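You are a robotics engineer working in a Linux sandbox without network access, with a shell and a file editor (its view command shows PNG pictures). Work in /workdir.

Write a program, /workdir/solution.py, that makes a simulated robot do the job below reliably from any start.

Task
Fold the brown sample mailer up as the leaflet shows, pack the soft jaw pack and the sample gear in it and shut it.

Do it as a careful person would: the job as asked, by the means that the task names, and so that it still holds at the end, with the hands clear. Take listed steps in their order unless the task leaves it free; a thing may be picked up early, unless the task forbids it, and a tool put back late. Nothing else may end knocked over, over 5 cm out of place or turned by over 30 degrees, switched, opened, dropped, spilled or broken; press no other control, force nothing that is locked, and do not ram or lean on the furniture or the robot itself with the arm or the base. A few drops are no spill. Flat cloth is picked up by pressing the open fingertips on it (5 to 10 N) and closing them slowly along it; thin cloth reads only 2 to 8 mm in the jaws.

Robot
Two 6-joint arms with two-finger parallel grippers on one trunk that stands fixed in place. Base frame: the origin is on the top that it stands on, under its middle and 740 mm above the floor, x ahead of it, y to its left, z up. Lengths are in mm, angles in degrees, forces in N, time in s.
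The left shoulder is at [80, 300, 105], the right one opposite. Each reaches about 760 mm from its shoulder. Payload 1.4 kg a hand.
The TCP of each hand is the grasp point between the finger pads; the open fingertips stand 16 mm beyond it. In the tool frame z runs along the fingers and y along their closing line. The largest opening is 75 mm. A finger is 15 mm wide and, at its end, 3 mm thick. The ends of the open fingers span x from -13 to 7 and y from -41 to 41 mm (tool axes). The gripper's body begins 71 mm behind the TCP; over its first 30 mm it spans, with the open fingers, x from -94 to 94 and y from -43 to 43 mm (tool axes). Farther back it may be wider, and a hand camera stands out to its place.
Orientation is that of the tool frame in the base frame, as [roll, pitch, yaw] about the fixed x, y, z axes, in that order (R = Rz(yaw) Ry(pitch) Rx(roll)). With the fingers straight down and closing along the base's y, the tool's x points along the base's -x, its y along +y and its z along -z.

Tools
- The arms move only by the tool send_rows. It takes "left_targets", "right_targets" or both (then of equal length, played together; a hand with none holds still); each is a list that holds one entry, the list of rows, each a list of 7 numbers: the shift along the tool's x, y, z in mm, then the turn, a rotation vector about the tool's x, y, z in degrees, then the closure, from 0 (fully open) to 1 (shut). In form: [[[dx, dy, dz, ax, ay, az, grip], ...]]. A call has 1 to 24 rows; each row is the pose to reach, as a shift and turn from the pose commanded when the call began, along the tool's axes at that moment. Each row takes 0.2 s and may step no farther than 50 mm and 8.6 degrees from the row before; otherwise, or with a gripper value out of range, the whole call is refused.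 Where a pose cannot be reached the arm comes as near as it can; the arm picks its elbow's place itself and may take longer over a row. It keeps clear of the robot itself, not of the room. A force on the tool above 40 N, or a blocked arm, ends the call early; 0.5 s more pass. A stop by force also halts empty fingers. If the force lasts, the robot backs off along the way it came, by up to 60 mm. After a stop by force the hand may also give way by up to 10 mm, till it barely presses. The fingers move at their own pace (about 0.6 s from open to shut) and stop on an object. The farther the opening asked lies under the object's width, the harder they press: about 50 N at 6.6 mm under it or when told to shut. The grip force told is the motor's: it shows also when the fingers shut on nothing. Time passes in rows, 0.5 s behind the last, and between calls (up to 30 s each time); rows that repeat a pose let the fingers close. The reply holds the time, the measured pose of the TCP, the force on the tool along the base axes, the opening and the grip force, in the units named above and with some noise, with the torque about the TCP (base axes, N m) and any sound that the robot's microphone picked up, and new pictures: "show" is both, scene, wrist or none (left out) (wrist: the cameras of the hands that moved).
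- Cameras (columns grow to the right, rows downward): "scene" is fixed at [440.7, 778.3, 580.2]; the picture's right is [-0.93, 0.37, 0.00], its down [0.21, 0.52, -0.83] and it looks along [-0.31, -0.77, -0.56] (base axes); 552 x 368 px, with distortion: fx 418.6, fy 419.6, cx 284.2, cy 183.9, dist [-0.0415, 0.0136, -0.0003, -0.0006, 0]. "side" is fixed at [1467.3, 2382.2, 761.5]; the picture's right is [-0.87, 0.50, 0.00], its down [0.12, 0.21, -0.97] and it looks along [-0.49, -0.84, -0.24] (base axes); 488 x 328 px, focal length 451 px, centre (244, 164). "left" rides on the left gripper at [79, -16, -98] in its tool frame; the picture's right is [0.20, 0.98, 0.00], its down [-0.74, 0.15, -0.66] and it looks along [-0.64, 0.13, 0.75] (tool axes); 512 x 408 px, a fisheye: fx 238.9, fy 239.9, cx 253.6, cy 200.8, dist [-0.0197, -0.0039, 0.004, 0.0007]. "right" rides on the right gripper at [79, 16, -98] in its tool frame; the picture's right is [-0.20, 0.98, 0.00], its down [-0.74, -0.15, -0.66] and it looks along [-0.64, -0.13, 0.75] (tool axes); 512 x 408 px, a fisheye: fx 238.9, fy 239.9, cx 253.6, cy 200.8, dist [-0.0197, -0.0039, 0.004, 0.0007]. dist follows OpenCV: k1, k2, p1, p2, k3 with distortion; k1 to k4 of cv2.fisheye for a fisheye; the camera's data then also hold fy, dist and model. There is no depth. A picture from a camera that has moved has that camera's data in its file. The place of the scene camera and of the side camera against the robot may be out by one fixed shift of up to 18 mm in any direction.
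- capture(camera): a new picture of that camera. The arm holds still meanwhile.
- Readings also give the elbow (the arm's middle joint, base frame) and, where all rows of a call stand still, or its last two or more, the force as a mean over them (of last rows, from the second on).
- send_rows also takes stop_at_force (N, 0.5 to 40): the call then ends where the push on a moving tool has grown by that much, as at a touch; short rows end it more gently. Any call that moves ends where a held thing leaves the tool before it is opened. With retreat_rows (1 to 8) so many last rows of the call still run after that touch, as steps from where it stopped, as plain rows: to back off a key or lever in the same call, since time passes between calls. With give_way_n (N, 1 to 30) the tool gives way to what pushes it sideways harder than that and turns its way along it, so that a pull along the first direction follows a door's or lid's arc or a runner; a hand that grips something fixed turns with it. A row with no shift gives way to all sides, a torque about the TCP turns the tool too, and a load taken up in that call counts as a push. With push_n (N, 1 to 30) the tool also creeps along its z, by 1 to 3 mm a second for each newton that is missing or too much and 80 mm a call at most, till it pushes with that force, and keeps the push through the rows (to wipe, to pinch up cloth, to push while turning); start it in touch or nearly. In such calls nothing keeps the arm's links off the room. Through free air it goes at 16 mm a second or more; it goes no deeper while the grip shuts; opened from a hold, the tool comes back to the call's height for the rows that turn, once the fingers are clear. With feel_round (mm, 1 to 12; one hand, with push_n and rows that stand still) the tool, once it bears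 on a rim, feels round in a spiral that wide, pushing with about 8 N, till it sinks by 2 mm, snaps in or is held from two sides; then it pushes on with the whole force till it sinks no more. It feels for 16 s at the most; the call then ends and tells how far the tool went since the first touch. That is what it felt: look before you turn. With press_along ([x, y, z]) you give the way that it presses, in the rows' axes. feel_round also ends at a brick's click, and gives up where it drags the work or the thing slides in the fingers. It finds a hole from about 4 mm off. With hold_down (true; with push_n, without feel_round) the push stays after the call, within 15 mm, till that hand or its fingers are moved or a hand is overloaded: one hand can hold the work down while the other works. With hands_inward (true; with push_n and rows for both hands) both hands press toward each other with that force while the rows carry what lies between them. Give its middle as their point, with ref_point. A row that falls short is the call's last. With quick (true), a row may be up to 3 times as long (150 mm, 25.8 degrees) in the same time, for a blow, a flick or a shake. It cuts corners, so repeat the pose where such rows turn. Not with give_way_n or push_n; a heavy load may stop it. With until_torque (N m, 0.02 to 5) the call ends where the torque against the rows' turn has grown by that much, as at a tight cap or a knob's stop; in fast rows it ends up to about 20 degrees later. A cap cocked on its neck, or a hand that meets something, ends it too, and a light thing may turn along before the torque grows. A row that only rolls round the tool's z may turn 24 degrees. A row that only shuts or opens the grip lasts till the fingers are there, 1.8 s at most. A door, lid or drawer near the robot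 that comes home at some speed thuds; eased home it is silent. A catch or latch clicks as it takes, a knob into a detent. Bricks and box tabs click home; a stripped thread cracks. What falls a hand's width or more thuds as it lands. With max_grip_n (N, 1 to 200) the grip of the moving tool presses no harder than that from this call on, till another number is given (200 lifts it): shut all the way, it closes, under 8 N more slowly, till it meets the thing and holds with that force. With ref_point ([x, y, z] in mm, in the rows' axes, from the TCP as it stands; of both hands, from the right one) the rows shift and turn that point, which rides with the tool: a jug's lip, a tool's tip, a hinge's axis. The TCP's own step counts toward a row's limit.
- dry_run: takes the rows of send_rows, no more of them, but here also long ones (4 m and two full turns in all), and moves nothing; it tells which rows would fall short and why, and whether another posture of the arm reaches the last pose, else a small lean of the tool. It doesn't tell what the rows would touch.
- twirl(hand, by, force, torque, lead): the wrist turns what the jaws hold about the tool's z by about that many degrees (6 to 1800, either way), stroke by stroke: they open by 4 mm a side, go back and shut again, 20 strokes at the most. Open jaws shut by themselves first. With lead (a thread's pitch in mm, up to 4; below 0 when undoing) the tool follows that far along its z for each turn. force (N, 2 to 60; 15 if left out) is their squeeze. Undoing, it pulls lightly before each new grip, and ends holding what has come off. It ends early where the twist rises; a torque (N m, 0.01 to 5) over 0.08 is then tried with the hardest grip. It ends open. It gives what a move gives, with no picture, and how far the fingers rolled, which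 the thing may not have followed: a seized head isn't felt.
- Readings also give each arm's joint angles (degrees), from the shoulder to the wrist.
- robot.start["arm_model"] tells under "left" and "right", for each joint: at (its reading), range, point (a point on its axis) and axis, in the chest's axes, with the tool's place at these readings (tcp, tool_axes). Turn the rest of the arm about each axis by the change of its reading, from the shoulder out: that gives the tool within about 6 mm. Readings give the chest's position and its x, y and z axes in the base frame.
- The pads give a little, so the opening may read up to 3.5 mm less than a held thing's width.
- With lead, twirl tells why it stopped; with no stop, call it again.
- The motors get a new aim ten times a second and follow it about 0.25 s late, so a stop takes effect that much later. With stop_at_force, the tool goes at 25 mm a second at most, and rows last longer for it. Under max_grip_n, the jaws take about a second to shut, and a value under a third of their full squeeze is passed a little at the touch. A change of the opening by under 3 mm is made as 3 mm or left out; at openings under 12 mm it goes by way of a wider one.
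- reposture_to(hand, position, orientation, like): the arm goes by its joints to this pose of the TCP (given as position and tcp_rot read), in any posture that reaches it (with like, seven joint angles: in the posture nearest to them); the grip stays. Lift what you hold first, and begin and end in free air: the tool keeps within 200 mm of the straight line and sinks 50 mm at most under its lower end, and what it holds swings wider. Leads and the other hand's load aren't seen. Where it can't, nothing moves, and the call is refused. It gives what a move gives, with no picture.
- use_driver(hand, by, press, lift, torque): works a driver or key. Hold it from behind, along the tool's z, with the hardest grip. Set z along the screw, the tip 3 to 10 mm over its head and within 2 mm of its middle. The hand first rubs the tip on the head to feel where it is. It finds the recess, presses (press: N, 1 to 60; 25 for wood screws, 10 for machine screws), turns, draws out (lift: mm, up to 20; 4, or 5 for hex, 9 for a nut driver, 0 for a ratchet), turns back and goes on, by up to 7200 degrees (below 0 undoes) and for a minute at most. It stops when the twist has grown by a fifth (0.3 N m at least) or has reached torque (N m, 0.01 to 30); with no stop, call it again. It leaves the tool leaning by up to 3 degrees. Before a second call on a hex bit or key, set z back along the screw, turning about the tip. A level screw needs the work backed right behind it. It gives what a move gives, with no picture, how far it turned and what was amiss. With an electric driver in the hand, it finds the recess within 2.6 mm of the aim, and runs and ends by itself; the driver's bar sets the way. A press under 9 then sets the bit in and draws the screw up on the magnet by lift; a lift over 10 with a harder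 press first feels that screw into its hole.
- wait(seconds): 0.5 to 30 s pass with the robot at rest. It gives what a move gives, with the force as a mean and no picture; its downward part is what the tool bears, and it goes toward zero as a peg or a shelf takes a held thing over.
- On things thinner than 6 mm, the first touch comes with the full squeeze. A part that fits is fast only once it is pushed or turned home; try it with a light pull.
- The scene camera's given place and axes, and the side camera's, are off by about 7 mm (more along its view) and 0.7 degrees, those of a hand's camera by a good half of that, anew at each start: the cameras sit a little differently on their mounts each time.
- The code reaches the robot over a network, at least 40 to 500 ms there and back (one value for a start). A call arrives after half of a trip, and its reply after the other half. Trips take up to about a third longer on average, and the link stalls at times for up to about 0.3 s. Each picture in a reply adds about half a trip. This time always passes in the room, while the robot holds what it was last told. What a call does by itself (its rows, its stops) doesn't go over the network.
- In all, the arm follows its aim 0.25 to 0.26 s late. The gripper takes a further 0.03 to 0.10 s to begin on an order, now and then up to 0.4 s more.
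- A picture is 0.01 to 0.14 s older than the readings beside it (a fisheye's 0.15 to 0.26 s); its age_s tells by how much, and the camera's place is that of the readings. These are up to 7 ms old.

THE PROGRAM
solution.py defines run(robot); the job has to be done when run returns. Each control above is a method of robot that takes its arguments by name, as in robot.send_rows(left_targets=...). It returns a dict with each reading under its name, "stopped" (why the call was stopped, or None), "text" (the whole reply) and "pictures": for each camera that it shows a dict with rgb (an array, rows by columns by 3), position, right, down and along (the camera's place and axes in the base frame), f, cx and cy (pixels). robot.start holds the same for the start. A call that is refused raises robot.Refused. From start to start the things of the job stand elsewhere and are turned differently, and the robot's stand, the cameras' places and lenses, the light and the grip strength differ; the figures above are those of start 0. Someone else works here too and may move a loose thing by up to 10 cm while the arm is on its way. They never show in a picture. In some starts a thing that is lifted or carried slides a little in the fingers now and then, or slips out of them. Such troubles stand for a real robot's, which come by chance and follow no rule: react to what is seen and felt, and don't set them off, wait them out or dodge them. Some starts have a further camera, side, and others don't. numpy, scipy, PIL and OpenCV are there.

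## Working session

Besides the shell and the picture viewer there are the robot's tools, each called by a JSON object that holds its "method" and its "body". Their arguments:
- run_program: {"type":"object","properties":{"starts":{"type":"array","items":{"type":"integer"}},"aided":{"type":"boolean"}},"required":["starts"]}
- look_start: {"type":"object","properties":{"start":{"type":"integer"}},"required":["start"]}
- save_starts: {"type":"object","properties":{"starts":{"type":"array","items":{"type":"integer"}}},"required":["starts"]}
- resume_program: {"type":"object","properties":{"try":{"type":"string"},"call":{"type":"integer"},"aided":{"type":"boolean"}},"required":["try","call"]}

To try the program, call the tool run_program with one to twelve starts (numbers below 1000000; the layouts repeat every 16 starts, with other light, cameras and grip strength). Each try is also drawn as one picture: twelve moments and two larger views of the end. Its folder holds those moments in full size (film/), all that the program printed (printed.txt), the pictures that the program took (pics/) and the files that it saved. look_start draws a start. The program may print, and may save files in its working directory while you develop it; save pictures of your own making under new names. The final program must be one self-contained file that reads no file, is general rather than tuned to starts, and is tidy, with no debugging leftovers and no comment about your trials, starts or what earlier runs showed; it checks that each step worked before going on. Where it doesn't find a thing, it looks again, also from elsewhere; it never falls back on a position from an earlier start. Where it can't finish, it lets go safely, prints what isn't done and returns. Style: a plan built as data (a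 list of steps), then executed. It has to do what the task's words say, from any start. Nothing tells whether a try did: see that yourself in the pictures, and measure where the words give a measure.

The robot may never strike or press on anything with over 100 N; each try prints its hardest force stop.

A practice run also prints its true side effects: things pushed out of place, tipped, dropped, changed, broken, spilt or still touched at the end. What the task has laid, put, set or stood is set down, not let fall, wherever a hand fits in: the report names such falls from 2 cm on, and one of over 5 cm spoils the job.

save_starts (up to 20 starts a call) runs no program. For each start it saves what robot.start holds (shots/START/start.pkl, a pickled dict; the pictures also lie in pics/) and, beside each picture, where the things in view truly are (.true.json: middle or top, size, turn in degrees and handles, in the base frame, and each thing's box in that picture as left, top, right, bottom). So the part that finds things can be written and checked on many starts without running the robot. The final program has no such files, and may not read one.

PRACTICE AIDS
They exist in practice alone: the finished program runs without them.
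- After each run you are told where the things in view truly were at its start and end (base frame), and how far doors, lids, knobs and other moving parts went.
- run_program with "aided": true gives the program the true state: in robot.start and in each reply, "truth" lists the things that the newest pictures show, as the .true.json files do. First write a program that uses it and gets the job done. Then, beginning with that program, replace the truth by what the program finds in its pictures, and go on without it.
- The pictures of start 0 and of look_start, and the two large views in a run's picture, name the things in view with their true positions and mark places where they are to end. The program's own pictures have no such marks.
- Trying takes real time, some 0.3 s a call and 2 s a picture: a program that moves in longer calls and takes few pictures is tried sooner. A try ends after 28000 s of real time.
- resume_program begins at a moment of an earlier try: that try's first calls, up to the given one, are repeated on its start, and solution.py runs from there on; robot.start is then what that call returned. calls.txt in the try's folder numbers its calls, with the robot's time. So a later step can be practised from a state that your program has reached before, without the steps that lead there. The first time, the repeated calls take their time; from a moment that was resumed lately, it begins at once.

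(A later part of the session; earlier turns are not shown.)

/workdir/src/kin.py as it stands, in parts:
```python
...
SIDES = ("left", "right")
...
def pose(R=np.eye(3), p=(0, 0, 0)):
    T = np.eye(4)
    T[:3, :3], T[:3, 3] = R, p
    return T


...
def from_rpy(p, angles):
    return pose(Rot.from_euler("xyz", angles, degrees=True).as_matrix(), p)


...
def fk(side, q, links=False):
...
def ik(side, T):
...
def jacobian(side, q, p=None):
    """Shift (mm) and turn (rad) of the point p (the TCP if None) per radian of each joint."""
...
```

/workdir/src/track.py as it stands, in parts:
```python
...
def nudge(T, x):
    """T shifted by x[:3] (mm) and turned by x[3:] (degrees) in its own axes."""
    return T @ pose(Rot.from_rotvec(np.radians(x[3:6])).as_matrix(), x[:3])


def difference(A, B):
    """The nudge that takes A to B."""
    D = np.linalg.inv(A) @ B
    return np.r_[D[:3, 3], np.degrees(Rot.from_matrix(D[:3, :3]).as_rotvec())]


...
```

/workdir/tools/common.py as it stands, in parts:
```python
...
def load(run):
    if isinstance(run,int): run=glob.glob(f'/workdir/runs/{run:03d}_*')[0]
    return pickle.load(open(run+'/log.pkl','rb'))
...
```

```bash
cd /workdir && python3 -c "
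import json
t=json.load(open('shots/3/pics/000_scene.true.json'))
for x in (t if isinstance(t,list) else t.get('things',t)):
    if 'mailer' in x['name'] or 'gear' in x['name'] or 'pack' in x['name']: print(x)
" | cut -c1-420; ls pics | head -50
```

```text
{'name': 'brown sample mailer', 'centre': [214.0, -4.0, 2.0], 'size': [196.0, 113.0, 3.0], 'yaw': 85.0, 'tilt': 0, 'foot_top_z': [0.0, 3.0], 'box': [273, 173, 317, 213]}
{'name': 'soft jaw pack', 'centre': [326.0, 276.0, 10.0], 'size': [85.0, 45.0, 20.0], 'yaw': 1.0, 'tilt': 0, 'foot_top_z': [0.0, 20.0], 'box': [299, 260, 323, 284]}
{'name': 'brown sample mailer inside', 'top': [210.0, -4.0, 3.0], 'size': [152.0, 86.0], 'yaw': 85.0}
{'name': 'sample gear', 'centre': [291.0, -317.0, 9.0], 'size': [52.0, 52.0, 18.0], 'yaw': 124.0, 'tilt': 0, 'foot_top_z': [0.0, 18.0], 'box': [236, 138, 250, 151]}
{'name': 'brown sample mailer right inner wall', 'centre': [232.0, 191.0, 2.0], 'handles': [[234.0, 213.0, 2.0]], 'moves': 'turns', 'axis': [1.0, -0.09, 0.0], 'pivot': [229.0, 161.0, 2.0], 'now': 0.0, 'shut_open': [90.0, 0.0], 'box': [302, 230, 337, 254]}
{'name': 'brown sample mailer left front ear', 'centre': [288.0, -131.0, 2.0], 'handles': [[282.0, -150.0, 2.0]], 'moves': 'turns', 'axis': [-1.0, 0.09, 0.0], 'pivot': [292.0, -107.0, 2.0], 'now': -0.0, 'shut_open': [90.0, 0.0], 'box': [257, 172, 273, 186]}
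{'name': 'brown sample mailer right front ear', 'centre': [310.0, 107.0, 2.0], 'handles': [[308.0, 127.0, 2.0]], 'moves': 'turns', 'axis': [1.0, -0.09, 0.0], 'pivot': [310.0, 82.0, 2.0], 'now': -0.0, 'shut_open': [90.0, 0.0]}
{'name': 'brown sample mailer right wall top', 'centre': [229.0, 158.0, 2.0], 'moves': 'turns', 'axis': [1.0, -0.09, 0.0], 'pivot': [228.0, 155.0, 2.0], 'now': 0.0, 'shut_open': [90.0, 0.0], 'box': [304, 228, 331, 239]}
{'name': 'brown sample mailer left inner wall', 'centre': [196.0, -199.0, 2.0], 'handles': [[194.0, -222.0, 2.0]], 'moves': 'turns', 'axis': [-1.0, 0.09, 0.0], 'pivot': [198.0, -169.0, 2.0], 'now': 0.0, 'shut_open': [90.0, 0.0], 'box': [263, 149, 294, 168]}
{'name': 'brown sample mailer left wall top', 'centre': [199.0, -166.0, 2.0], 'moves': 'turns', 'axis': [-1.0, 0.09, 0.0], 'pivot': [199.0, -163.0, 2.0], 'now': 0.0, 'shut_open': [90.0, 0.0], 'box': [268, 160, 295, 169]}
{'name': 'brown sample mailer right outer wall', 'centre': [226.0, 124.0, 2.0], 'moves': 'turns', 'axis': [1.0, -0.09, 0.0], 'pivot': [223.0, 94.0, 2.0], 'now': -0.0, 'shut_open': [90.0, 0.0], 'box': [307, 222, 331, 236]}
{'name': 'brown sample mailer left outer wall', 'centre': [202.0, -132.0, 2.0], 'moves': 'turns', 'axis': [-1.0, 0.09, 0.0], 'pivot': [205.0, -102.0, 2.0], 'now': -0.0, 'shut_open': [90.0, 0.0], 'box': [268, 160, 302, 181]}
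all_scene.png
leaf0.png
m.png
m2.png
s0.png
s10.png
s12.png
```

View /workdir/pics/leaf0.png

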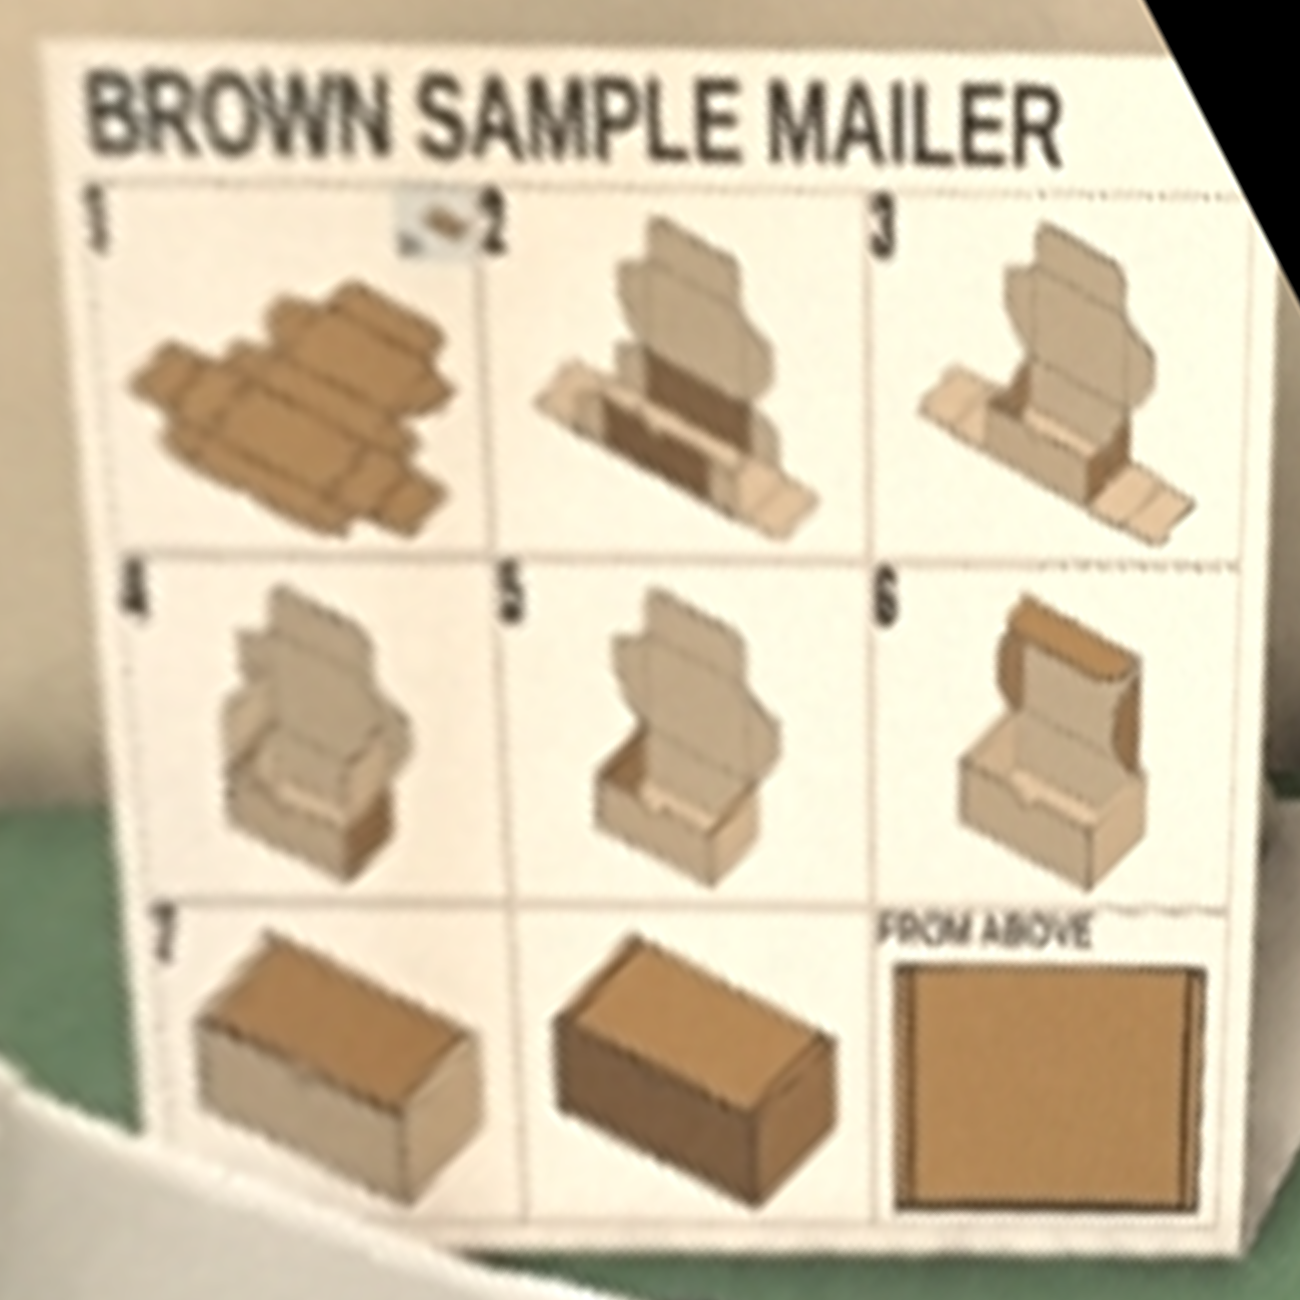

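View /workdir/runs/007_start3/film.png

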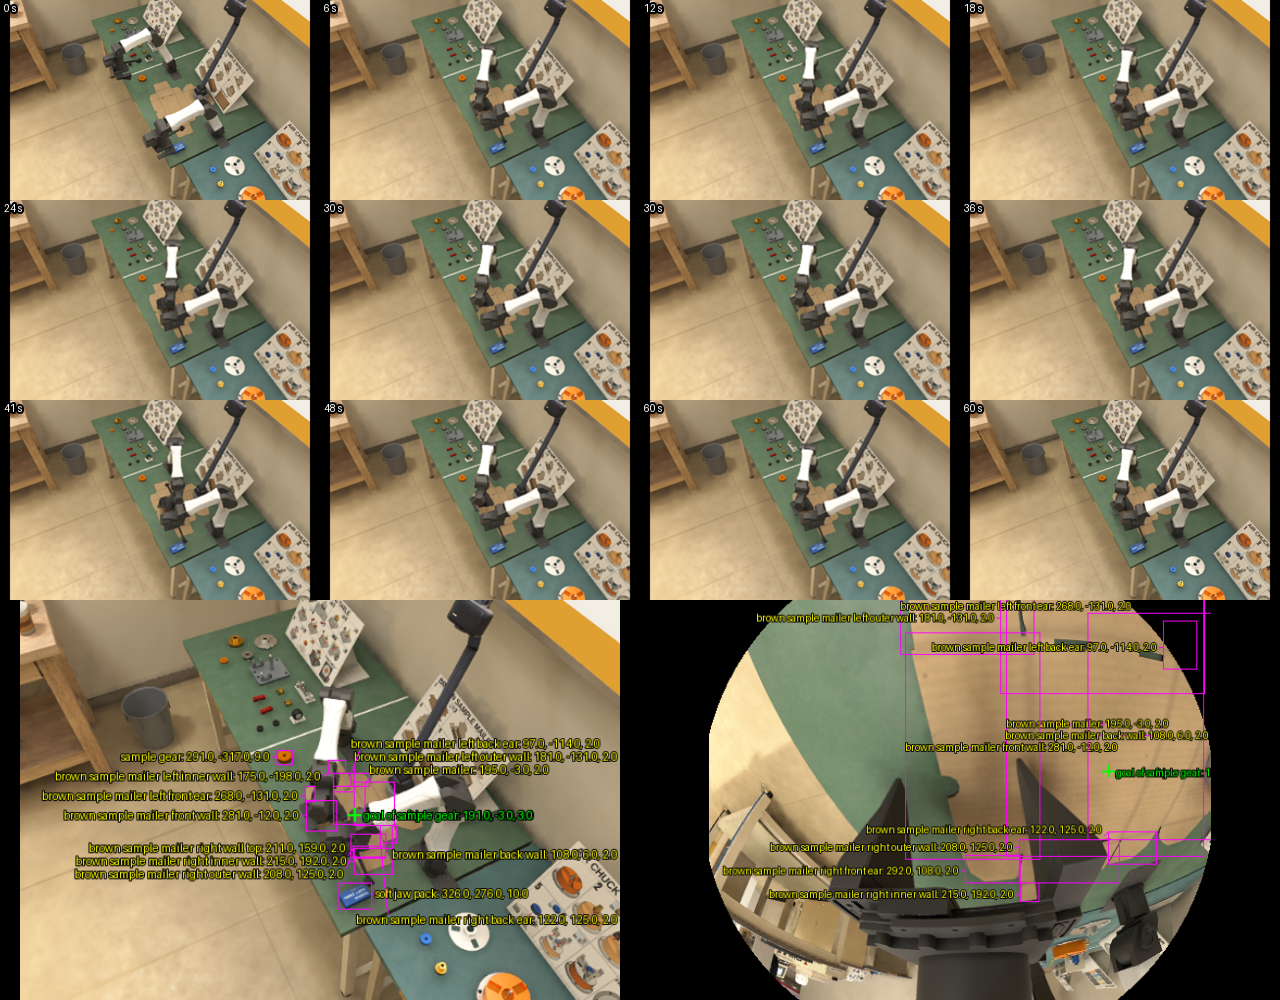

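```bash
cd /workdir && python3 -c "
import pickle,numpy as np
np.set_printoptions(precision=3,suppress=True,linewidth=200)
D=pickle.load(open('runs/cal2.pkl','rb'))
print(type(D), len(D))
k=list(D)[0] if isinstance(D,dict) else 0
print(k, type(D[k]), len(D[k]))
x=D[k]
x0=x[0] if isinstance(x,(list,tuple)) else x
print({a:(np.shape(b) if hasattr(b,'shape') else b) for a,b in x0.items()} if isinstance(x0,dict) else [np.shape(a) for a in x0])
L=pickle.load(open('runs/008_start3/log.pkl','rb'))
d=L[5][3]
print({k:v for k,v in d.items() if k not in('pictures','truth','arm_model')})
for n,t,c,d in L[:8]:
    for k,p in d.get('pictures',{}).items(): print(n,k,{a:b for a,b in p.items() if a!='rgb'})
"; ls /tmp/*.py 2>/dev/null
```

```text
/tmp/a.py
/tmp/ba.pyTraceback (most recent call last):
  File "<string>", line 4, in <module>
    D=pickle.load(open('runs/cal2.pkl','rb'))
AttributeError: Can't get attribute 'Cam' on <module '__main__' (<class '_frozen_importlib.BuiltinImporter'>)>
```

```bash
cd /workdir && cat /tmp/ba.py; echo ------; cat /tmp/a.py; python3 -c "
exec(open('tools/common.py').read())
np.set_printoptions(precision=3,suppress=True,linewidth=200)
L=pickle.load(open('runs/008_start3/log.pkl','rb'))
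d=L[5][3]
print({k:v for k,v in d.items() if k not in('pictures','truth','arm_model')})
for n,t,c,d in L[:8]:
    for k,p in d.get('pictures',{}).items(): print(n,k,{a:b for a,b in p.items() if a!='rgb'})
"
```

```text
exec(open('/workdir/tools/common.py').read())
from scipy.optimize import least_squares
from scipy.ndimage import map_coordinates, gaussian_filter
# half outline (y>0), counter-clockwise, free edges only; each chain a list of vertices
CH=[[(118,11),(118,95)],[(115.5,97),(114,124),(101,149),(62,149),(59.5,146),(59.5,100)],
 [(58,100),(58,159.5),(54,159.5)],[(53.5,168),(52.5,225.7),(40,225.7)],[(40,228),(20,228)],[(20,225.7),(0,225.7)],
 [(-118,88),(-122,103),(-134,118),(-150,131),(-168,140),(-205,140),(-221,89)],[(-229,84),(-262,84),(-272,81),(-280,73),(-284,62),(-284,0)],
 [(18,92),(18,96.5),(42,96.5),(42,92),(18,92)]]
def chains(CH):
    out=[]
    for i,c in enumerate(CH):
        c=np.array(c,float)
        for mx in ((1,-1) if i in(1,2,3,4,5,8) else (1,)):
            for my in(1,-1): out.append((i,mx,my))
    return out
def samples(CH):
    S=[]
    for i,mx,my in chains(CH):
        c=np.array(CH[i],float)
        for k in range(len(c)-1):
            l=np.linalg.norm(c[k+1]-c[k]);n=max(1,int(l/3))
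            if l<5: continue
            for t in (np.arange(n)+.5)/n:
                if 1.5<t*l<l-1.5: S.append((i,k,t,mx,my))
    return S
S=samples(CH)
off=np.cumsum([0]+[len(c) for c in CH]);V0=np.vstack(CH).astype(float)
ia=np.array([off[i]+k for i,k,*_ in S]);tt=np.array([s[2] for s in S])[:,None];mm=np.array([s[3:] for s in S])
def pts(V):
    P=(V[ia]*(1-tt)+V[ia+1]*tt)*mm; d=V[ia+1]-V[ia]; N=np.c_[d[:,1],-d[:,0]]*mm; N/=np.linalg.norm(N,axis=1)[:,None]
    return np.c_[P,np.full(len(P),3.)],np.c_[N,np.zeros(len(P))]
def feat(c):
    r=c.rgb.astype(float);return r[...,0]-0.5*r[...,1]
def search(c,T,P,N,rng):
    uv=c.project(P,T);t=c.project(P+np.cross(N,Z),T)-uv;n=np.c_[t[:,1],-t[:,0]];n/=np.linalg.norm(n,axis=1)[:,None];n*=np.sign(((c.project(P+N,T)-uv)*n).sum(1))[:,None]
    s=np.arange(-rng-2,rng+2.01,.5);g=uv[:,None]+n[:,None]*s[:,None]
    f=map_coordinates(c.F,[g[...,1],g[...,0]],order=1);dk=map_coordinates(c.D,[g[...,1],g[...,0]],order=1,cval=1)
    gr=(f[:,:-4]-f[:,4:]);gr[dk[:,2:-2]>.01]=0;j=gr[:,1:-1].argmax(1)+1;r=np.arange(len(j))
    a,b,cc=gr[r,j-1],gr[r,j],gr[r,j+1];sub=np.clip(.5*(a-cc)/np.minimum(a-2*b+cc,-1e-6),-.5,.5)
    return uv+n*(s[2:-2][j]+sub*.5)[:,None],n,(b>18)&(a>0)&(cc>0)
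def upd(T,x): return T@pose(Rot.from_rotvec(x[3:]/200).as_matrix(),x[:3])
cams=[]
for run,M,sel in((2,pose(rot(Z,16.2),(209.2,88.2,0)),lambda n,t:t=='look'),(7,pose(rot(Z,-5),(214,-4,0)),lambda n,t:n in(4,9))):
  for n,tag,cmd,d in load(run):
    if sel(n,tag) and d.get('pictures'):
        c=Cam(list(d['pictures'].values())[0]);c.F=gaussian_filter(feat(c),.5)
        dark=(cv2.GaussianBlur(c.rgb,(5,5),0).max(2)<85).astype(np.uint8);c.D=cv2.dilate(cv2.morphologyEx(dark,cv2.MORPH_OPEN,np.ones((5,5))),np.ones((9,9))).astype(float)
        c.T0=c.T=np.linalg.inv(M)@c.T;cams.append(c)
P,N=pts(V0)
for c in cams:
    for rng in(25,18,12,8,5,3):
        m,n,ok=search(c,c.T,P,N,rng)
        r=least_squares(lambda x:np.r_[((c.project(P,upd(c.T,x))-m)*n).sum(1)[ok],x*.1],np.zeros(6),loss='cauchy',f_scale=rng/4);c.T=upd(c.T,r.x)
    c.good=(np.abs(r.fun[:-6])<1.5).mean()
    print(ok.sum(),round(c.good,2),c.T[:3,3]-c.T0[:3,3],np.degrees(Rot.from_matrix(c.T[:3,:3]@c.T0[:3,:3].T).as_rotvec()))
cams=[c for c in cams if c.good>.6];V=V0.copy()
for it in range(4):
    P,N=pts(V);Ms=[search(c,c.T,P,N,3 if it<2 else 2) for c in cams]
    def res(x):
        W=V+x[:V.size].reshape(-1,2);P,_=pts(W)
        return np.concatenate([((c.project(P,upd(c.T,x[V.size+6*i:][:6]))-m)*n).sum(1)[ok] for i,(c,(m,n,ok)) in enumerate(zip(cams,Ms))]+[(W-V0).ravel()*.15,[50*(W[off[5],1]-225.7),50*(W[off[5]+1,1]-225.7)]])
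    r=least_squares(res,np.zeros(V.size+6*len(cams)),loss='cauchy',f_scale=.5,max_nfev=15);V=V+r.x[:V.size].reshape(-1,2)
    for i,c in enumerate(cams): c.T=upd(c.T,r.x[V.size+6*i:][:6])
    print(np.median(np.abs(r.fun)))
for i in range(len(CH)): print(V[off[i]:off[i+1]].round(1).tolist())
ims=[]
for c in (cams[1],cams[-1]):
    im=rectify(c,pose(p=(0,0,3)),-300,130,-240,240,2,grid=0)
    for p in pts(V)[0]: cv2.circle(im,(int((p[0]+300)*2),int((p[1]+240)*2)),1,(0,0,255),-1)
    ims.append(im)
cv2.imwrite('/workdir/pics/m.png',np.hstack(ims))
------
exec(open('/workdir/tools/common.py').read())
np.set_printoptions(precision=2)
D=pickle.load(open('/workdir/runs/cal.pkl','rb'))
def fit_mount(v,m0,tips,w):
    P=[(6,w/2+1.2,15.5),(6,-w/2-1.2,15.5)]
    r=least_squares(lambda x:np.r_[(v.project(P,nudge(m0,x))-tips).ravel()/.4,x[:3]/3,x[3:]/.35],np.zeros(6))
    return nudge(m0,r.x),r.x
for n,R in D.items():
  for s in SIDES:
    A=[r for r in R if r['s']==s];ms=np.array([difference(A[0]['mount'],r['mount']) for r in A])
    tips=np.median([r['tips'] for r in A if r['tips'] is not None],0)
    m,x=fit_mount(A[0]['v'],nudge(A[0]['mount'],ms.mean(0)),tips,A[0]['w'])
    E=[];Q=[]
    for r in A:
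        Tt=r['M']@r['C']@np.linalg.inv(m);r['Tt']=Tt
        E.append(np.r_[Tt[:3,3]-r['T'][:3,3],np.degrees(Rot.from_matrix(Tt[:3,:3]@r['T'][:3,:3].T).as_rotvec())]);Q.append(ik(s,Tt)-ik(s,r['T']))
    E=np.array(E);Q=np.array(Q)
    print(n,s,'mount sd',ms.std(0).max().round(2),'x',x,'\n   E',E.mean(0),'sd',E.std(0),'\n   Q',Q.mean(0),'sd',Q.std(0))
    def model(x,r):
        return pose(Rot.from_rotvec(np.radians(x[9:12])).as_matrix(),x[6:9])@nudge(fk(s,ik(s,r['T'])+x[:6]),x[12:18])
    def res(x): return np.concatenate([difference(model(x,r),r['Tt'])*[1,1,1,2,2,2] for r in A]+[x[:6]/3,x[6:9]/3,x[9:12]/.5,x[12:15]/2,x[15:18]/1])
    f=least_squares(res,np.zeros(18));print('   fit',f.x,'\n   res',(f.fun[:-18].reshape(-1,6)/[1,1,1,2,2,2]).std(0))
pickle.dump(D,open('/workdir/runs/cal2.pkl','wb'))
{'stopped': None, 'text': "time: 7.0\nleft_position: [290.4, 58.1, 97.0]\nleft_tcp_rot: [-178.3, 17.1, 149.5]\nleft_contact_force: [0.9, -2.1, 0.1]\nleft_torque: [-0.01, -0.02, 0.01]\nleft_gripper_width: 75.0\nleft_grasp_force: 0.1\nleft_joint angles: [45.9, 7.4, 0.0, 102.6, 53.1, 92.9, 14.7]\nleft_elbow: [97.9, 261.0, 367.1]\nright_position: [280.8, -300.1, 109.1]\nright_tcp_rot: [180.0, 0.0, -160.3]\nright_contact_force: [0.4, -0.4, 0.1]\nright_torque: [0.04, -0.02, 0.0]\nright_gripper_width: 75.0\nright_grasp_force: 0.0\nright_joint angles: [3.3, -1.9, 0.0, 110.1, 71.8, 90.0, -16.5]\nright_elbow: [70.9, -298.9, 369.0]\nleft joints allow a turn about the tool's z of: [140.0, -100.0]\nchest position: [-0.1, -0.1, 105.1]\nchest axes: [[1.0, 0.0, 0.0], [0.0, 1.0, 0.0], [0.0, 0.0, 1.0]]", 'time': 7.0, 'left_position': [290.4, 58.1, 97.0], 'left_tcp_rot': [-178.3, 17.1, 149.5], 'left_contact_force': [0.9, -2.1, 0.1], 'left_torque': [-0.01, -0.02, 0.01], 'left_gripper_width': 75.0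, 'left_grasp_force': 0.1, 'left_joint angles': [45.9, 7.4, 0.0, 102.6, 53.1, 92.9, 14.7], 'left_elbow': [97.9, 261.0, 367.1], 'right_position': [280.8, -300.1, 109.1], 'right_tcp_rot': [180.0, 0.0, -160.3], 'right_contact_force': [0.4, -0.4, 0.1], 'right_torque': [0.04, -0.02, 0.0], 'right_gripper_width': 75.0, 'right_grasp_force': 0.0, 'right_joint angles': [3.3, -1.9, 0.0, 110.1, 71.8, 90.0, -16.5], 'right_elbow': [70.9, -298.9, 369.0], 'chest position': [-0.1, -0.1, 105.1], 'chest axes': [[1.0, 0.0, 0.0], [0.0, 1.0, 0.0], [0.0, 0.0, 1.0]], "left joints allow a turn about the tool's z of": [140.0, -100.0], "right joints allow a turn about the tool's z of": [140.0, -100.0], 'taken': ''}
5 left {'position': array([259.1,  62.6, 164. ]), 'right': array([ 0.626,  0.7  , -0.344]), 'down': array([ 0.617, -0.175,  0.767]), 'along': array([ 0.477, -0.693, -0.541]), 'f': 238.9, 'cx': 253.6, 'cy': 200.8, 'fy': 239.9, 'dist': array([-0.02 , -0.004,  0.004,  0.001]), 'model': 'fisheye', 'age_s': 0.227}
7 left {'position': array([193.7,  98.7, 169. ]), 'right': array([ 0.338,  0.937, -0.088]), 'down': array([ 0.532, -0.113,  0.839]), 'along': array([ 0.776, -0.33 , -0.537]), 'f': 238.9, 'cx': 253.6, 'cy': 200.8, 'fy': 239.9, 'dist': array([-0.02 , -0.004,  0.004,  0.001]), 'model': 'fisheye', 'age_s': 0.234}
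```

```bash
cd /workdir && cat > /tmp/b.py <<'E'
exec(open('/workdir/tools/common.py').read())
np.set_printoptions(precision=2)
D=pickle.load(open('/workdir/runs/cal2.pkl','rb'))
print(D[3][0].keys())
def grav(s,q):
    T,P=fk(s,q,True)
    pts=[(1,(P[0]@(0,0,132,1))[:3],1.4),(2,(P[1]@(-54,0,122,1))[:3],1.0),(3,(P[2]@(-40,0,60,1))[:3],.47),(4,(P[3]@(0,0,30,1))[:3],.4),(5,(T@(-35,0,-100,1))[:3],.9)]
    t=np.zeros(6)
    for k,p,m in pts:
        J=jacobian(s,q,p); t[:k+1]+=(J[2]*-9.81*m/1000)[:k+1]
    return t
G=[]
for n,R in D.items():
    L=[l for l in load(f'/workdir/runs/008_start{n}')]
    for s in SIDES:
        A=[r for r in R if r['s']==s]
        looks=[l for l in L if l[1]=='look' and s in l[3]['pictures']]
        for r in A:
            l=min(looks,key=lambda l:np.linalg.norm(np.array(l[3][s+'_position'])-r['T'][:3,3]))
            r['q']=ik(s,r['T']); r['lag']=ik(s,l[2][s])-r['q']; r['g']=grav(s,r['q'])
            i=[k for k,m in enumerate(L) if m is l][0]
            r['dir']=np.sign(r['q']-ik(s,from_rpy(L[i-2][3][s+'_position'],L[i-2][3][s+'_tcp_rot'])))
        G.append((s,A))
print('g',np.mean([r['g'] for s,A in G for r in A],0),np.std([r['g'] for s,A in G for r in A],0))
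def run(use,pri):
    def model(x,sh,s,r):
        q=r['q']+x[:6]+sh[:6]*r['g']*use[0]+sh[6:12]*r['dir']*use[1]+sh[12:18]*np.tanh(r['g']/.1)*use[2]+x[18:24]*(r['q']-[30,20,100,50,90,0])/100*use[3]
        return pose(Rot.from_rotvec(np.radians(x[9:12])).as_matrix(),x[6:9])@nudge(fk(s,q),x[12:18]+np.r_[sh[18:21],0,0,0])
    def res(x,sh,s,A): return np.concatenate([difference(model(x,sh,s,r),r['Tt'])*[1,1,1,3,3,3]/.5 for r in A]+[x/pri])
    xs=[np.zeros(24) for _ in G]; sh=np.zeros(21)
    for it in range(3):
        rows=[];rs=[]
        for k,(s,A) in enumerate(G):
            r0=res(xs[k],sh,s,A); J=np.zeros((len(r0),24*len(G)+21))
            for i in range(24): J[:,24*k+i]=(res(xs[k]+.01*np.eye(24)[i],sh,s,A)-r0)/.01
            for i in range(21): J[:,24*len(G)+i]=(res(xs[k],sh+.01*np.eye(21)[i],s,A)-r0)/.01
            w=np.r_[1/np.sqrt(1+(r0[:-24]/3)**2) if it else np.ones(len(r0)-24),np.ones(24)]
            rows.append(J*w[:,None]);rs.append(r0*w)
        J=np.vstack(rows);r=np.concatenate(rs);H=J.T@J;H[-21:,-21:]+=np.eye(21)*.3;g=J.T@r;g[-21:]+=sh*.3
        dx=-np.linalg.solve(H,g); sh=sh+dx[-21:]; xs=[x+dx[24*k:24*k+24] for k,x in enumerate(xs)]
    R=np.vstack([res(xs[k],sh,s,A)[:-24].reshape(-1,6)*.5/[1,1,1,3,3,3] for k,(s,A) in enumerate(G)])
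    print(use,'res sd',R.std(0),'mad',1.48*np.median(abs(R),0)); print('  flex',sh[:6],'dir',sh[6:12],'sgn',sh[12:18],'tool',sh[18:]); print('  x rms',np.sqrt(np.mean(np.square(xs),0)));print('  x mean',np.mean(xs,0))
    return xs
pri=np.r_[[2]*6,[2]*3,[.4]*3,[1.5]*3,[.7]*3,[1]*6]
for use in [(0,0,0,0),(1,0,0,0),(1,1,0,0),(1,1,1,0),(1,1,1,1)]: xs=run(use,pri)
print(np.array(xs))
E
time python3 /tmp/b.py
```

```text
dict_keys(['s', 'q', 'T', 'mount', 'C', 'score', 'n', 'tips', 'w', 'cov', 'M', 'v', 'qc', 'Tt'])
g [ 0.    7.8   6.    0.37 -0.02  0.01] [0.   2.08 0.34 0.35 0.19 0.02]
(0, 0, 0, 0) res sd [0.64 0.61 0.51 0.22 0.19 0.28] mad [0.65 0.67 0.47 0.21 0.17 0.22]
  flex [0. 0. 0. 0. 0. 0.] dir [0. 0. 0. 0. 0. 0.] sgn [0. 0. 0. 0. 0. 0.] tool [-0.95  0.1  -0.92]
  x rms [0.83 0.28 0.69 2.33 1.01 1.26 4.31 2.51 2.71 0.42 0.69 0.84 0.35 0.25 0.61 0.14 0.25 0.16 0.   0.   0.   0.   0.   0.  ]
  x mean [ 0.3   0.12  0.57 -1.3   0.14  0.09 -0.88  1.   -2.49 -0.02 -0.63 -0.34 -0.08  0.01 -0.08  0.03 -0.15  0.03  0.    0.    0.    0.    0.    0.  ]
(1, 0, 0, 0) res sd [0.57 0.56 0.45 0.15 0.13 0.28] mad [0.57 0.55 0.33 0.12 0.13 0.2 ]
  flex [ 0.    0.04 -0.03  0.61  0.98  1.95] dir [0. 0. 0. 0. 0. 0.] sgn [0. 0. 0. 0. 0. 0.] tool [-0.82  0.04  1.18]
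  x rms [0.81 0.27 0.56 2.13 0.98 1.27 4.31 2.41 1.39 0.11 0.99 0.82 0.37 0.27 0.52 0.16 0.25 0.16 0.   0.   0.   0.   0.   0.  ]
  x mean [ 0.2   0.08  0.47 -1.03  0.11  0.09 -0.54  1.05 -1.07 -0.02 -0.95 -0.35 -0.07  0.    0.1   0.06 -0.16  0.03  0.    0.    0.    0.    0.    0.  ]
(1, 1, 0, 0) res sd [0.49 0.46 0.41 0.14 0.12 0.2 ] mad [0.43 0.41 0.34 0.11 0.11 0.15]
  flex [ 0.    0.03 -0.01  0.48  0.78  0.75] dir [-0.11 -0.04 -0.02 -0.05 -0.08 -0.15] sgn [0. 0. 0. 0. 0. 0.] tool [-0.88  0.06  0.72]
  x rms [0.84 0.4  0.32 2.13 0.97 1.28 4.22 2.18 1.75 0.12 1.01 0.81 0.28 0.33 0.38 0.17 0.27 0.16 0.   0.   0.   0.   0.   0.  ]
  x mean [ 0.23  0.32  0.17 -1.    0.08  0.09 -0.69  0.82 -1.42 -0.01 -0.98 -0.34 -0.07  0.    0.06  0.07 -0.16  0.03  0.    0.    0.    0.    0.    0.  ]
(1, 1, 1, 0) res sd [0.46 0.44 0.41 0.13 0.12 0.2 ] mad [0.37 0.34 0.33 0.11 0.1  0.15]
  flex [ 0.    0.03  0.    0.32  0.38 -0.05] dir [-0.11 -0.04 -0.02 -0.05 -0.07 -0.15] sgn [0.   0.31 0.1  0.11 0.1  0.1 ] tool [-0.86  0.03  0.72]
  x rms [0.86 0.24 0.26 2.11 0.98 1.27 4.21 2.13 1.59 0.11 1.01 0.81 0.27 0.35 0.38 0.17 0.27 0.15 0.   0.   0.   0.   0.   0.  ]
  x mean [ 0.23  0.04  0.02 -1.04  0.09  0.1  -0.71  0.81 -1.25 -0.01 -0.98 -0.33 -0.07  0.    0.06  0.08 -0.16  0.03  0.    0.    0.    0.    0.    0.  ]
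(1, 1, 1, 1) res sd [0.42 0.45 0.38 0.13 0.11 0.16] mad [0.35 0.37 0.32 0.1  0.1  0.13]
  flex [ 0.    0.05 -0.01  0.29  0.5  -0.06] dir [-0.11 -0.04 -0.03 -0.05 -0.07 -0.15] sgn [0.   0.2  0.1  0.12 0.09 0.07] tool [-0.78 -0.02  0.84]
  x rms [0.85 0.36 0.31 2.06 0.99 1.24 4.12 2.25 1.75 0.14 1.01 0.78 0.23 0.35 0.35 0.17 0.26 0.15 0.19 0.24 0.38 0.28 0.22 0.29]
  x mean [ 0.22  0.03  0.01 -0.97  0.1   0.08 -0.72  0.69 -1.44  0.02 -0.97 -0.34 -0.07 -0.    0.07  0.09 -0.15  0.04  0.11 -0.03  0.18  0.03  0.09 -0.06]
[[ 0.78 -0.45  0.64 -2.89  1.2   0.9  -3.89 -2.27 -1.88  0.12 -1.12  0.7   0.18 -0.45 -0.65 -0.12 -0.6  -0.04  0.16 -0.35 -0.63 -0.55  0.19 -0.71]
 [ 1.63  0.47 -0.5  -2.77  1.46 -1.18 -4.56  1.54  0.36  0.17 -1.04 -0.83  0.19  0.32  0.22  0.34  0.   -0.2  -0.17  0.1   0.33  0.25 -0.25 -0.07]
 [-0.58  0.17  0.12  0.82 -0.71  0.7   4.39  4.3  -1.87 -0.12 -1.05 -0.7  -0.39 -0.58  0.23 -0.03 -0.32  0.01  0.4  -0.25 -0.   -0.19 -0.05 -0.08]
 [-0.59  0.44  0.18  0.62  0.24  2.07  2.7  -2.26 -2.09 -0.21 -1.29  0.43 -0.22  0.21 -0.11  0.04 -0.2   0.22  0.04 -0.22  0.42  0.04  0.03 -0.16]
 [-0.54 -0.51 -0.01  1.66  0.26 -2.1   4.74  0.23 -3.01  0.21 -0.42 -0.95  0.16  0.05  0.15  0.19 -0.12  0.25  0.11  0.2   0.42  0.06  0.48  0.15]
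 [-0.18  0.03 -0.05 -0.35  0.75 -0.26 -1.4   2.03 -0.49  0.06 -0.72 -0.22 -0.22  0.49 -0.02 -0.05  0.03 -0.11  0.26 -0.05  0.43  0.46  0.01  0.28]
 [-0.03  0.31 -0.02 -1.33 -1.53 -0.35 -0.84  2.24 -1.7   0.01 -1.25  0.28  0.05 -0.22  0.13  0.1  -0.07  0.08  0.04 -0.01  0.24  0.12  0.24  0.09]
 [ 1.24 -0.22 -0.24 -3.52 -0.9   0.86 -6.94 -0.33 -0.88 -0.03 -0.89 -1.42 -0.28  0.17  0.62  0.2   0.07  0.08  0.01  0.39  0.28  0.01  0.1   0.03]]
real	0m18.907s
user	0m20.476s
sys	0m0.164s
```

```bash
cd /workdir && cat > /tmp/c.py <<'E'
exec(open('/workdir/tools/common.py').read())
np.set_printoptions(precision=2)
exec(open('/tmp/b.py').read().split('def grav')[1].split('G=[]')[0].join(['def grav','']))
for n in (3,5,7,12):
    L=load(f'/workdir/runs/008_start{n}')
    for s in SIDES:
        rd=lambda l:ik(s,from_rpy(l[3][s+'_position'],l[3][s+'_tcp_rot']))
        I=[i for i,l in enumerate(L) if l[1]=='look' and s in l[3]['pictures']]
        lag=np.array([ik(s,L[i][2][s])-rd(L[i]) for i in I]); mv=np.array([ik(s,L[i][2][s])-ik(s,L[i-2][2][s]) for i in I])
        creep=np.array([rd(L[i])-rd(L[i-1]) for i in I])
        o=''
        for j in range(6):
            p,m=lag[mv[:,j]>4,j],lag[mv[:,j]<-4,j]
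            o+=f' | {np.median(p):5.2f}({p.std():.2f}) {np.median(m):5.2f}({m.std():.2f})'
        print(n,s[0],o, abs(creep).mean(0))
        if n==3 and s=='left':
            for a,b,i in zip(lag,mv,I): print('   ',a,b.round(),grav(s,rd(L[i]))[1:4])
E
python3 /tmp/c.py
```

```text
3 l  |  0.10(0.11) -0.10(0.17) |  0.16(0.16) -0.23(0.12) |  0.17(0.14) -0.19(0.19) |  0.07(0.08) -0.08(0.15) |  0.25(0.16) -0.16(0.22) |  0.26(0.16) -0.24(0.20) [0. 0. 0. 0. 0. 0.]
    [-0.01  0.22  0.12 -0.35 -0.36 -0.21] [ 41.  29. -30. -15. -19.  13.] [10.32  6.28  0.61]
    [ 0.11 -0.   -0.04  0.26  0.12  0.07] [  2. -20.  22.  -4.  22.  19.] [7.48 6.32 0.66]
    [ 0.28  0.23 -0.23  0.17  0.08  0.07] [ 19.  19. -26.  30.  -8. -99.] [ 9.62  5.66 -0.01]
    [ 0.02 -0.48  0.31 -0.25  0.01  0.26] [-18.  -7.  10.  -2. -16.  53.] [ 8.68  5.55 -0.12]
    [-0.04 -0.13  0.02 -0.11  0.39  0.21] [ -6.  -6.   9. -33.   5.  35.] [8.69 6.48 0.82]
    [ 0.05 -0.09  0.12  0.08 -0.1   0.35] [10. -7.  4. 32. 14. 19.] [ 6.7   5.59 -0.08]
    [-0.03  0.16 -0.19  0.16  0.11 -0.09] [ 13.  11. -13.   3.   3. -77.] [ 8.26  5.58 -0.09]
    [ 0.28 -0.16 -0.13  0.26  0.43  0.42] [  5.  -8.   8. -11.   5.  90.] [7.38 5.93 0.25]
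    [ 0.19 -0.24  0.32 -0.17  0.32  0.08] [  3.  -9.  20. -23.  19. -59.] [6.33 6.19 0.6 ]
    [-0.44 -0.18  0.18 -0.12 -0.59 -0.58] [-25. -21.  19. -10. -34. -60.] [3.59 6.68 1.06]
    [ 0.13  0.39 -0.4   0.07  0.24  0.31] [ 21.  38. -45.  45.   7.   5.] [ 8.18  5.52 -0.16]
    [-0.06  0.4  -0.37  0.08  0.26  0.04] [ -3.  17. -17.  -4.  30. 111.] [10.67  5.62 -0.06]
    [-0.26 -0.25  0.14 -0.09 -0.24 -0.27] [ -1. -25.  28. -26. -18. -87.] [7.9  6.34 0.68]
    [ 0.14  0.05  0.12 -0.06  0.15  0.22] [-11.   7. -15.   8.  -9.  62.] [8.96 6.33 0.67]
    [-0.16  0.28  0.12  0.17 -0.13 -0.24] [-13.   3.   3.  23. -36. -63.] [ 8.42  5.45 -0.22]
    [ 0.19 -0.26  0.16  0.04  0.1   0.28] [ 23. -10.   8. -19.  56.  90.] [7.65 6.07 0.4 ]
    [-0.28 -0.26  0.17  0.09 -0.1  -0.35] [-11. -28.  24.  -7. -24. -11.] [3.64 6.43 0.77]
    [ 0.04 -0.1   0.03  0.01 -0.37 -0.16] [  14.   14.   -6.   16.   -8. -111.] [5.08 5.69 0.04]
    [-0.18  0.07 -0.21 -0.07 -0.07  0.23] [-30.  19. -23.  -5.   1.  99.] [8.22 5.93 0.26]
    [ 0.1  -0.21  0.17 -0.17  0.03 -0.29] [ 32.  -7.  18. -17.  10. -92.] [7.34 6.09 0.54]
    [ 0.18 -0.39  0.31 -0.01  0.34  0.27] [  1. -21.  18.  -6.  23.  23.] [4.41 6.33 0.74]
    [-0.01  0.01 -0.04 -0.11 -0.18  0.36] [-28.   4. -13.   4. -37.  70.] [5.22 6.56 0.88]
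3 r  |  0.03(0.18) -0.11(0.12) |  0.27(0.17) -0.15(0.17) |  0.06(0.18) -0.15(0.20) |  0.09(0.21) -0.08(0.14) |  0.24(0.17) -0.14(0.15) |  0.16(0.16) -0.20(0.16) [0. 0. 0. 0. 0. 0.]
5 l  |  0.12(0.11) -0.03(0.12) |  0.24(0.13)  0.00(0.20) |  0.02(0.17) -0.18(0.10) |  0.21(0.09) -0.15(0.11) |  0.12(0.10) -0.16(0.12) |  0.21(0.16) -0.10(0.18) [0. 0. 0. 0. 0. 0.]
5 r  |  0.16(0.09) -0.09(0.11) |  0.35(0.07) -0.23(0.12) |  0.15(0.15) -0.29(0.23) |  0.26(0.18) -0.10(0.21) |  0.24(0.06) -0.23(0.09) |  0.20(0.11) -0.22(0.14) [0. 0. 0. 0. 0. 0.]
7 l  |  0.06(0.20) -0.17(0.12) |  0.44(0.39) -0.34(0.22) |  0.11(0.33) -0.39(0.49) |  0.22(0.21) -0.13(0.25) |  0.22(0.17) -0.07(0.10) |  0.20(0.17) -0.15(0.18) [0. 0. 0. 0. 0. 0.]
7 r  |  0.12(0.17) -0.08(0.13) |  0.39(0.27) -0.16(0.18) |  0.13(0.19) -0.38(0.44) |  0.25(0.27) -0.19(0.23) |  0.16(0.18) -0.10(0.15) |  0.16(0.18) -0.22(0.21) [0. 0. 0. 0. 0. 0.]
12 l  |  0.11(0.12) -0.10(0.05) |  0.40(0.27) -0.40(0.13) |  0.29(0.20) -0.34(0.37) |  0.37(0.28) -0.05(0.21) |  0.17(0.13) -0.16(0.11) |  0.18(0.15) -0.25(0.14) [0. 0. 0. 0. 0. 0.]
12 r  |  0.05(0.10) -0.07(0.10) |  0.22(0.20) -0.19(0.12) |  0.09(0.17) -0.20(0.26) |  0.12(0.16) -0.04(0.19) |  0.18(0.15) -0.15(0.09) |  0.09(0.12) -0.11(0.11) [0. 0. 0. 0. 0. 0.]
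```

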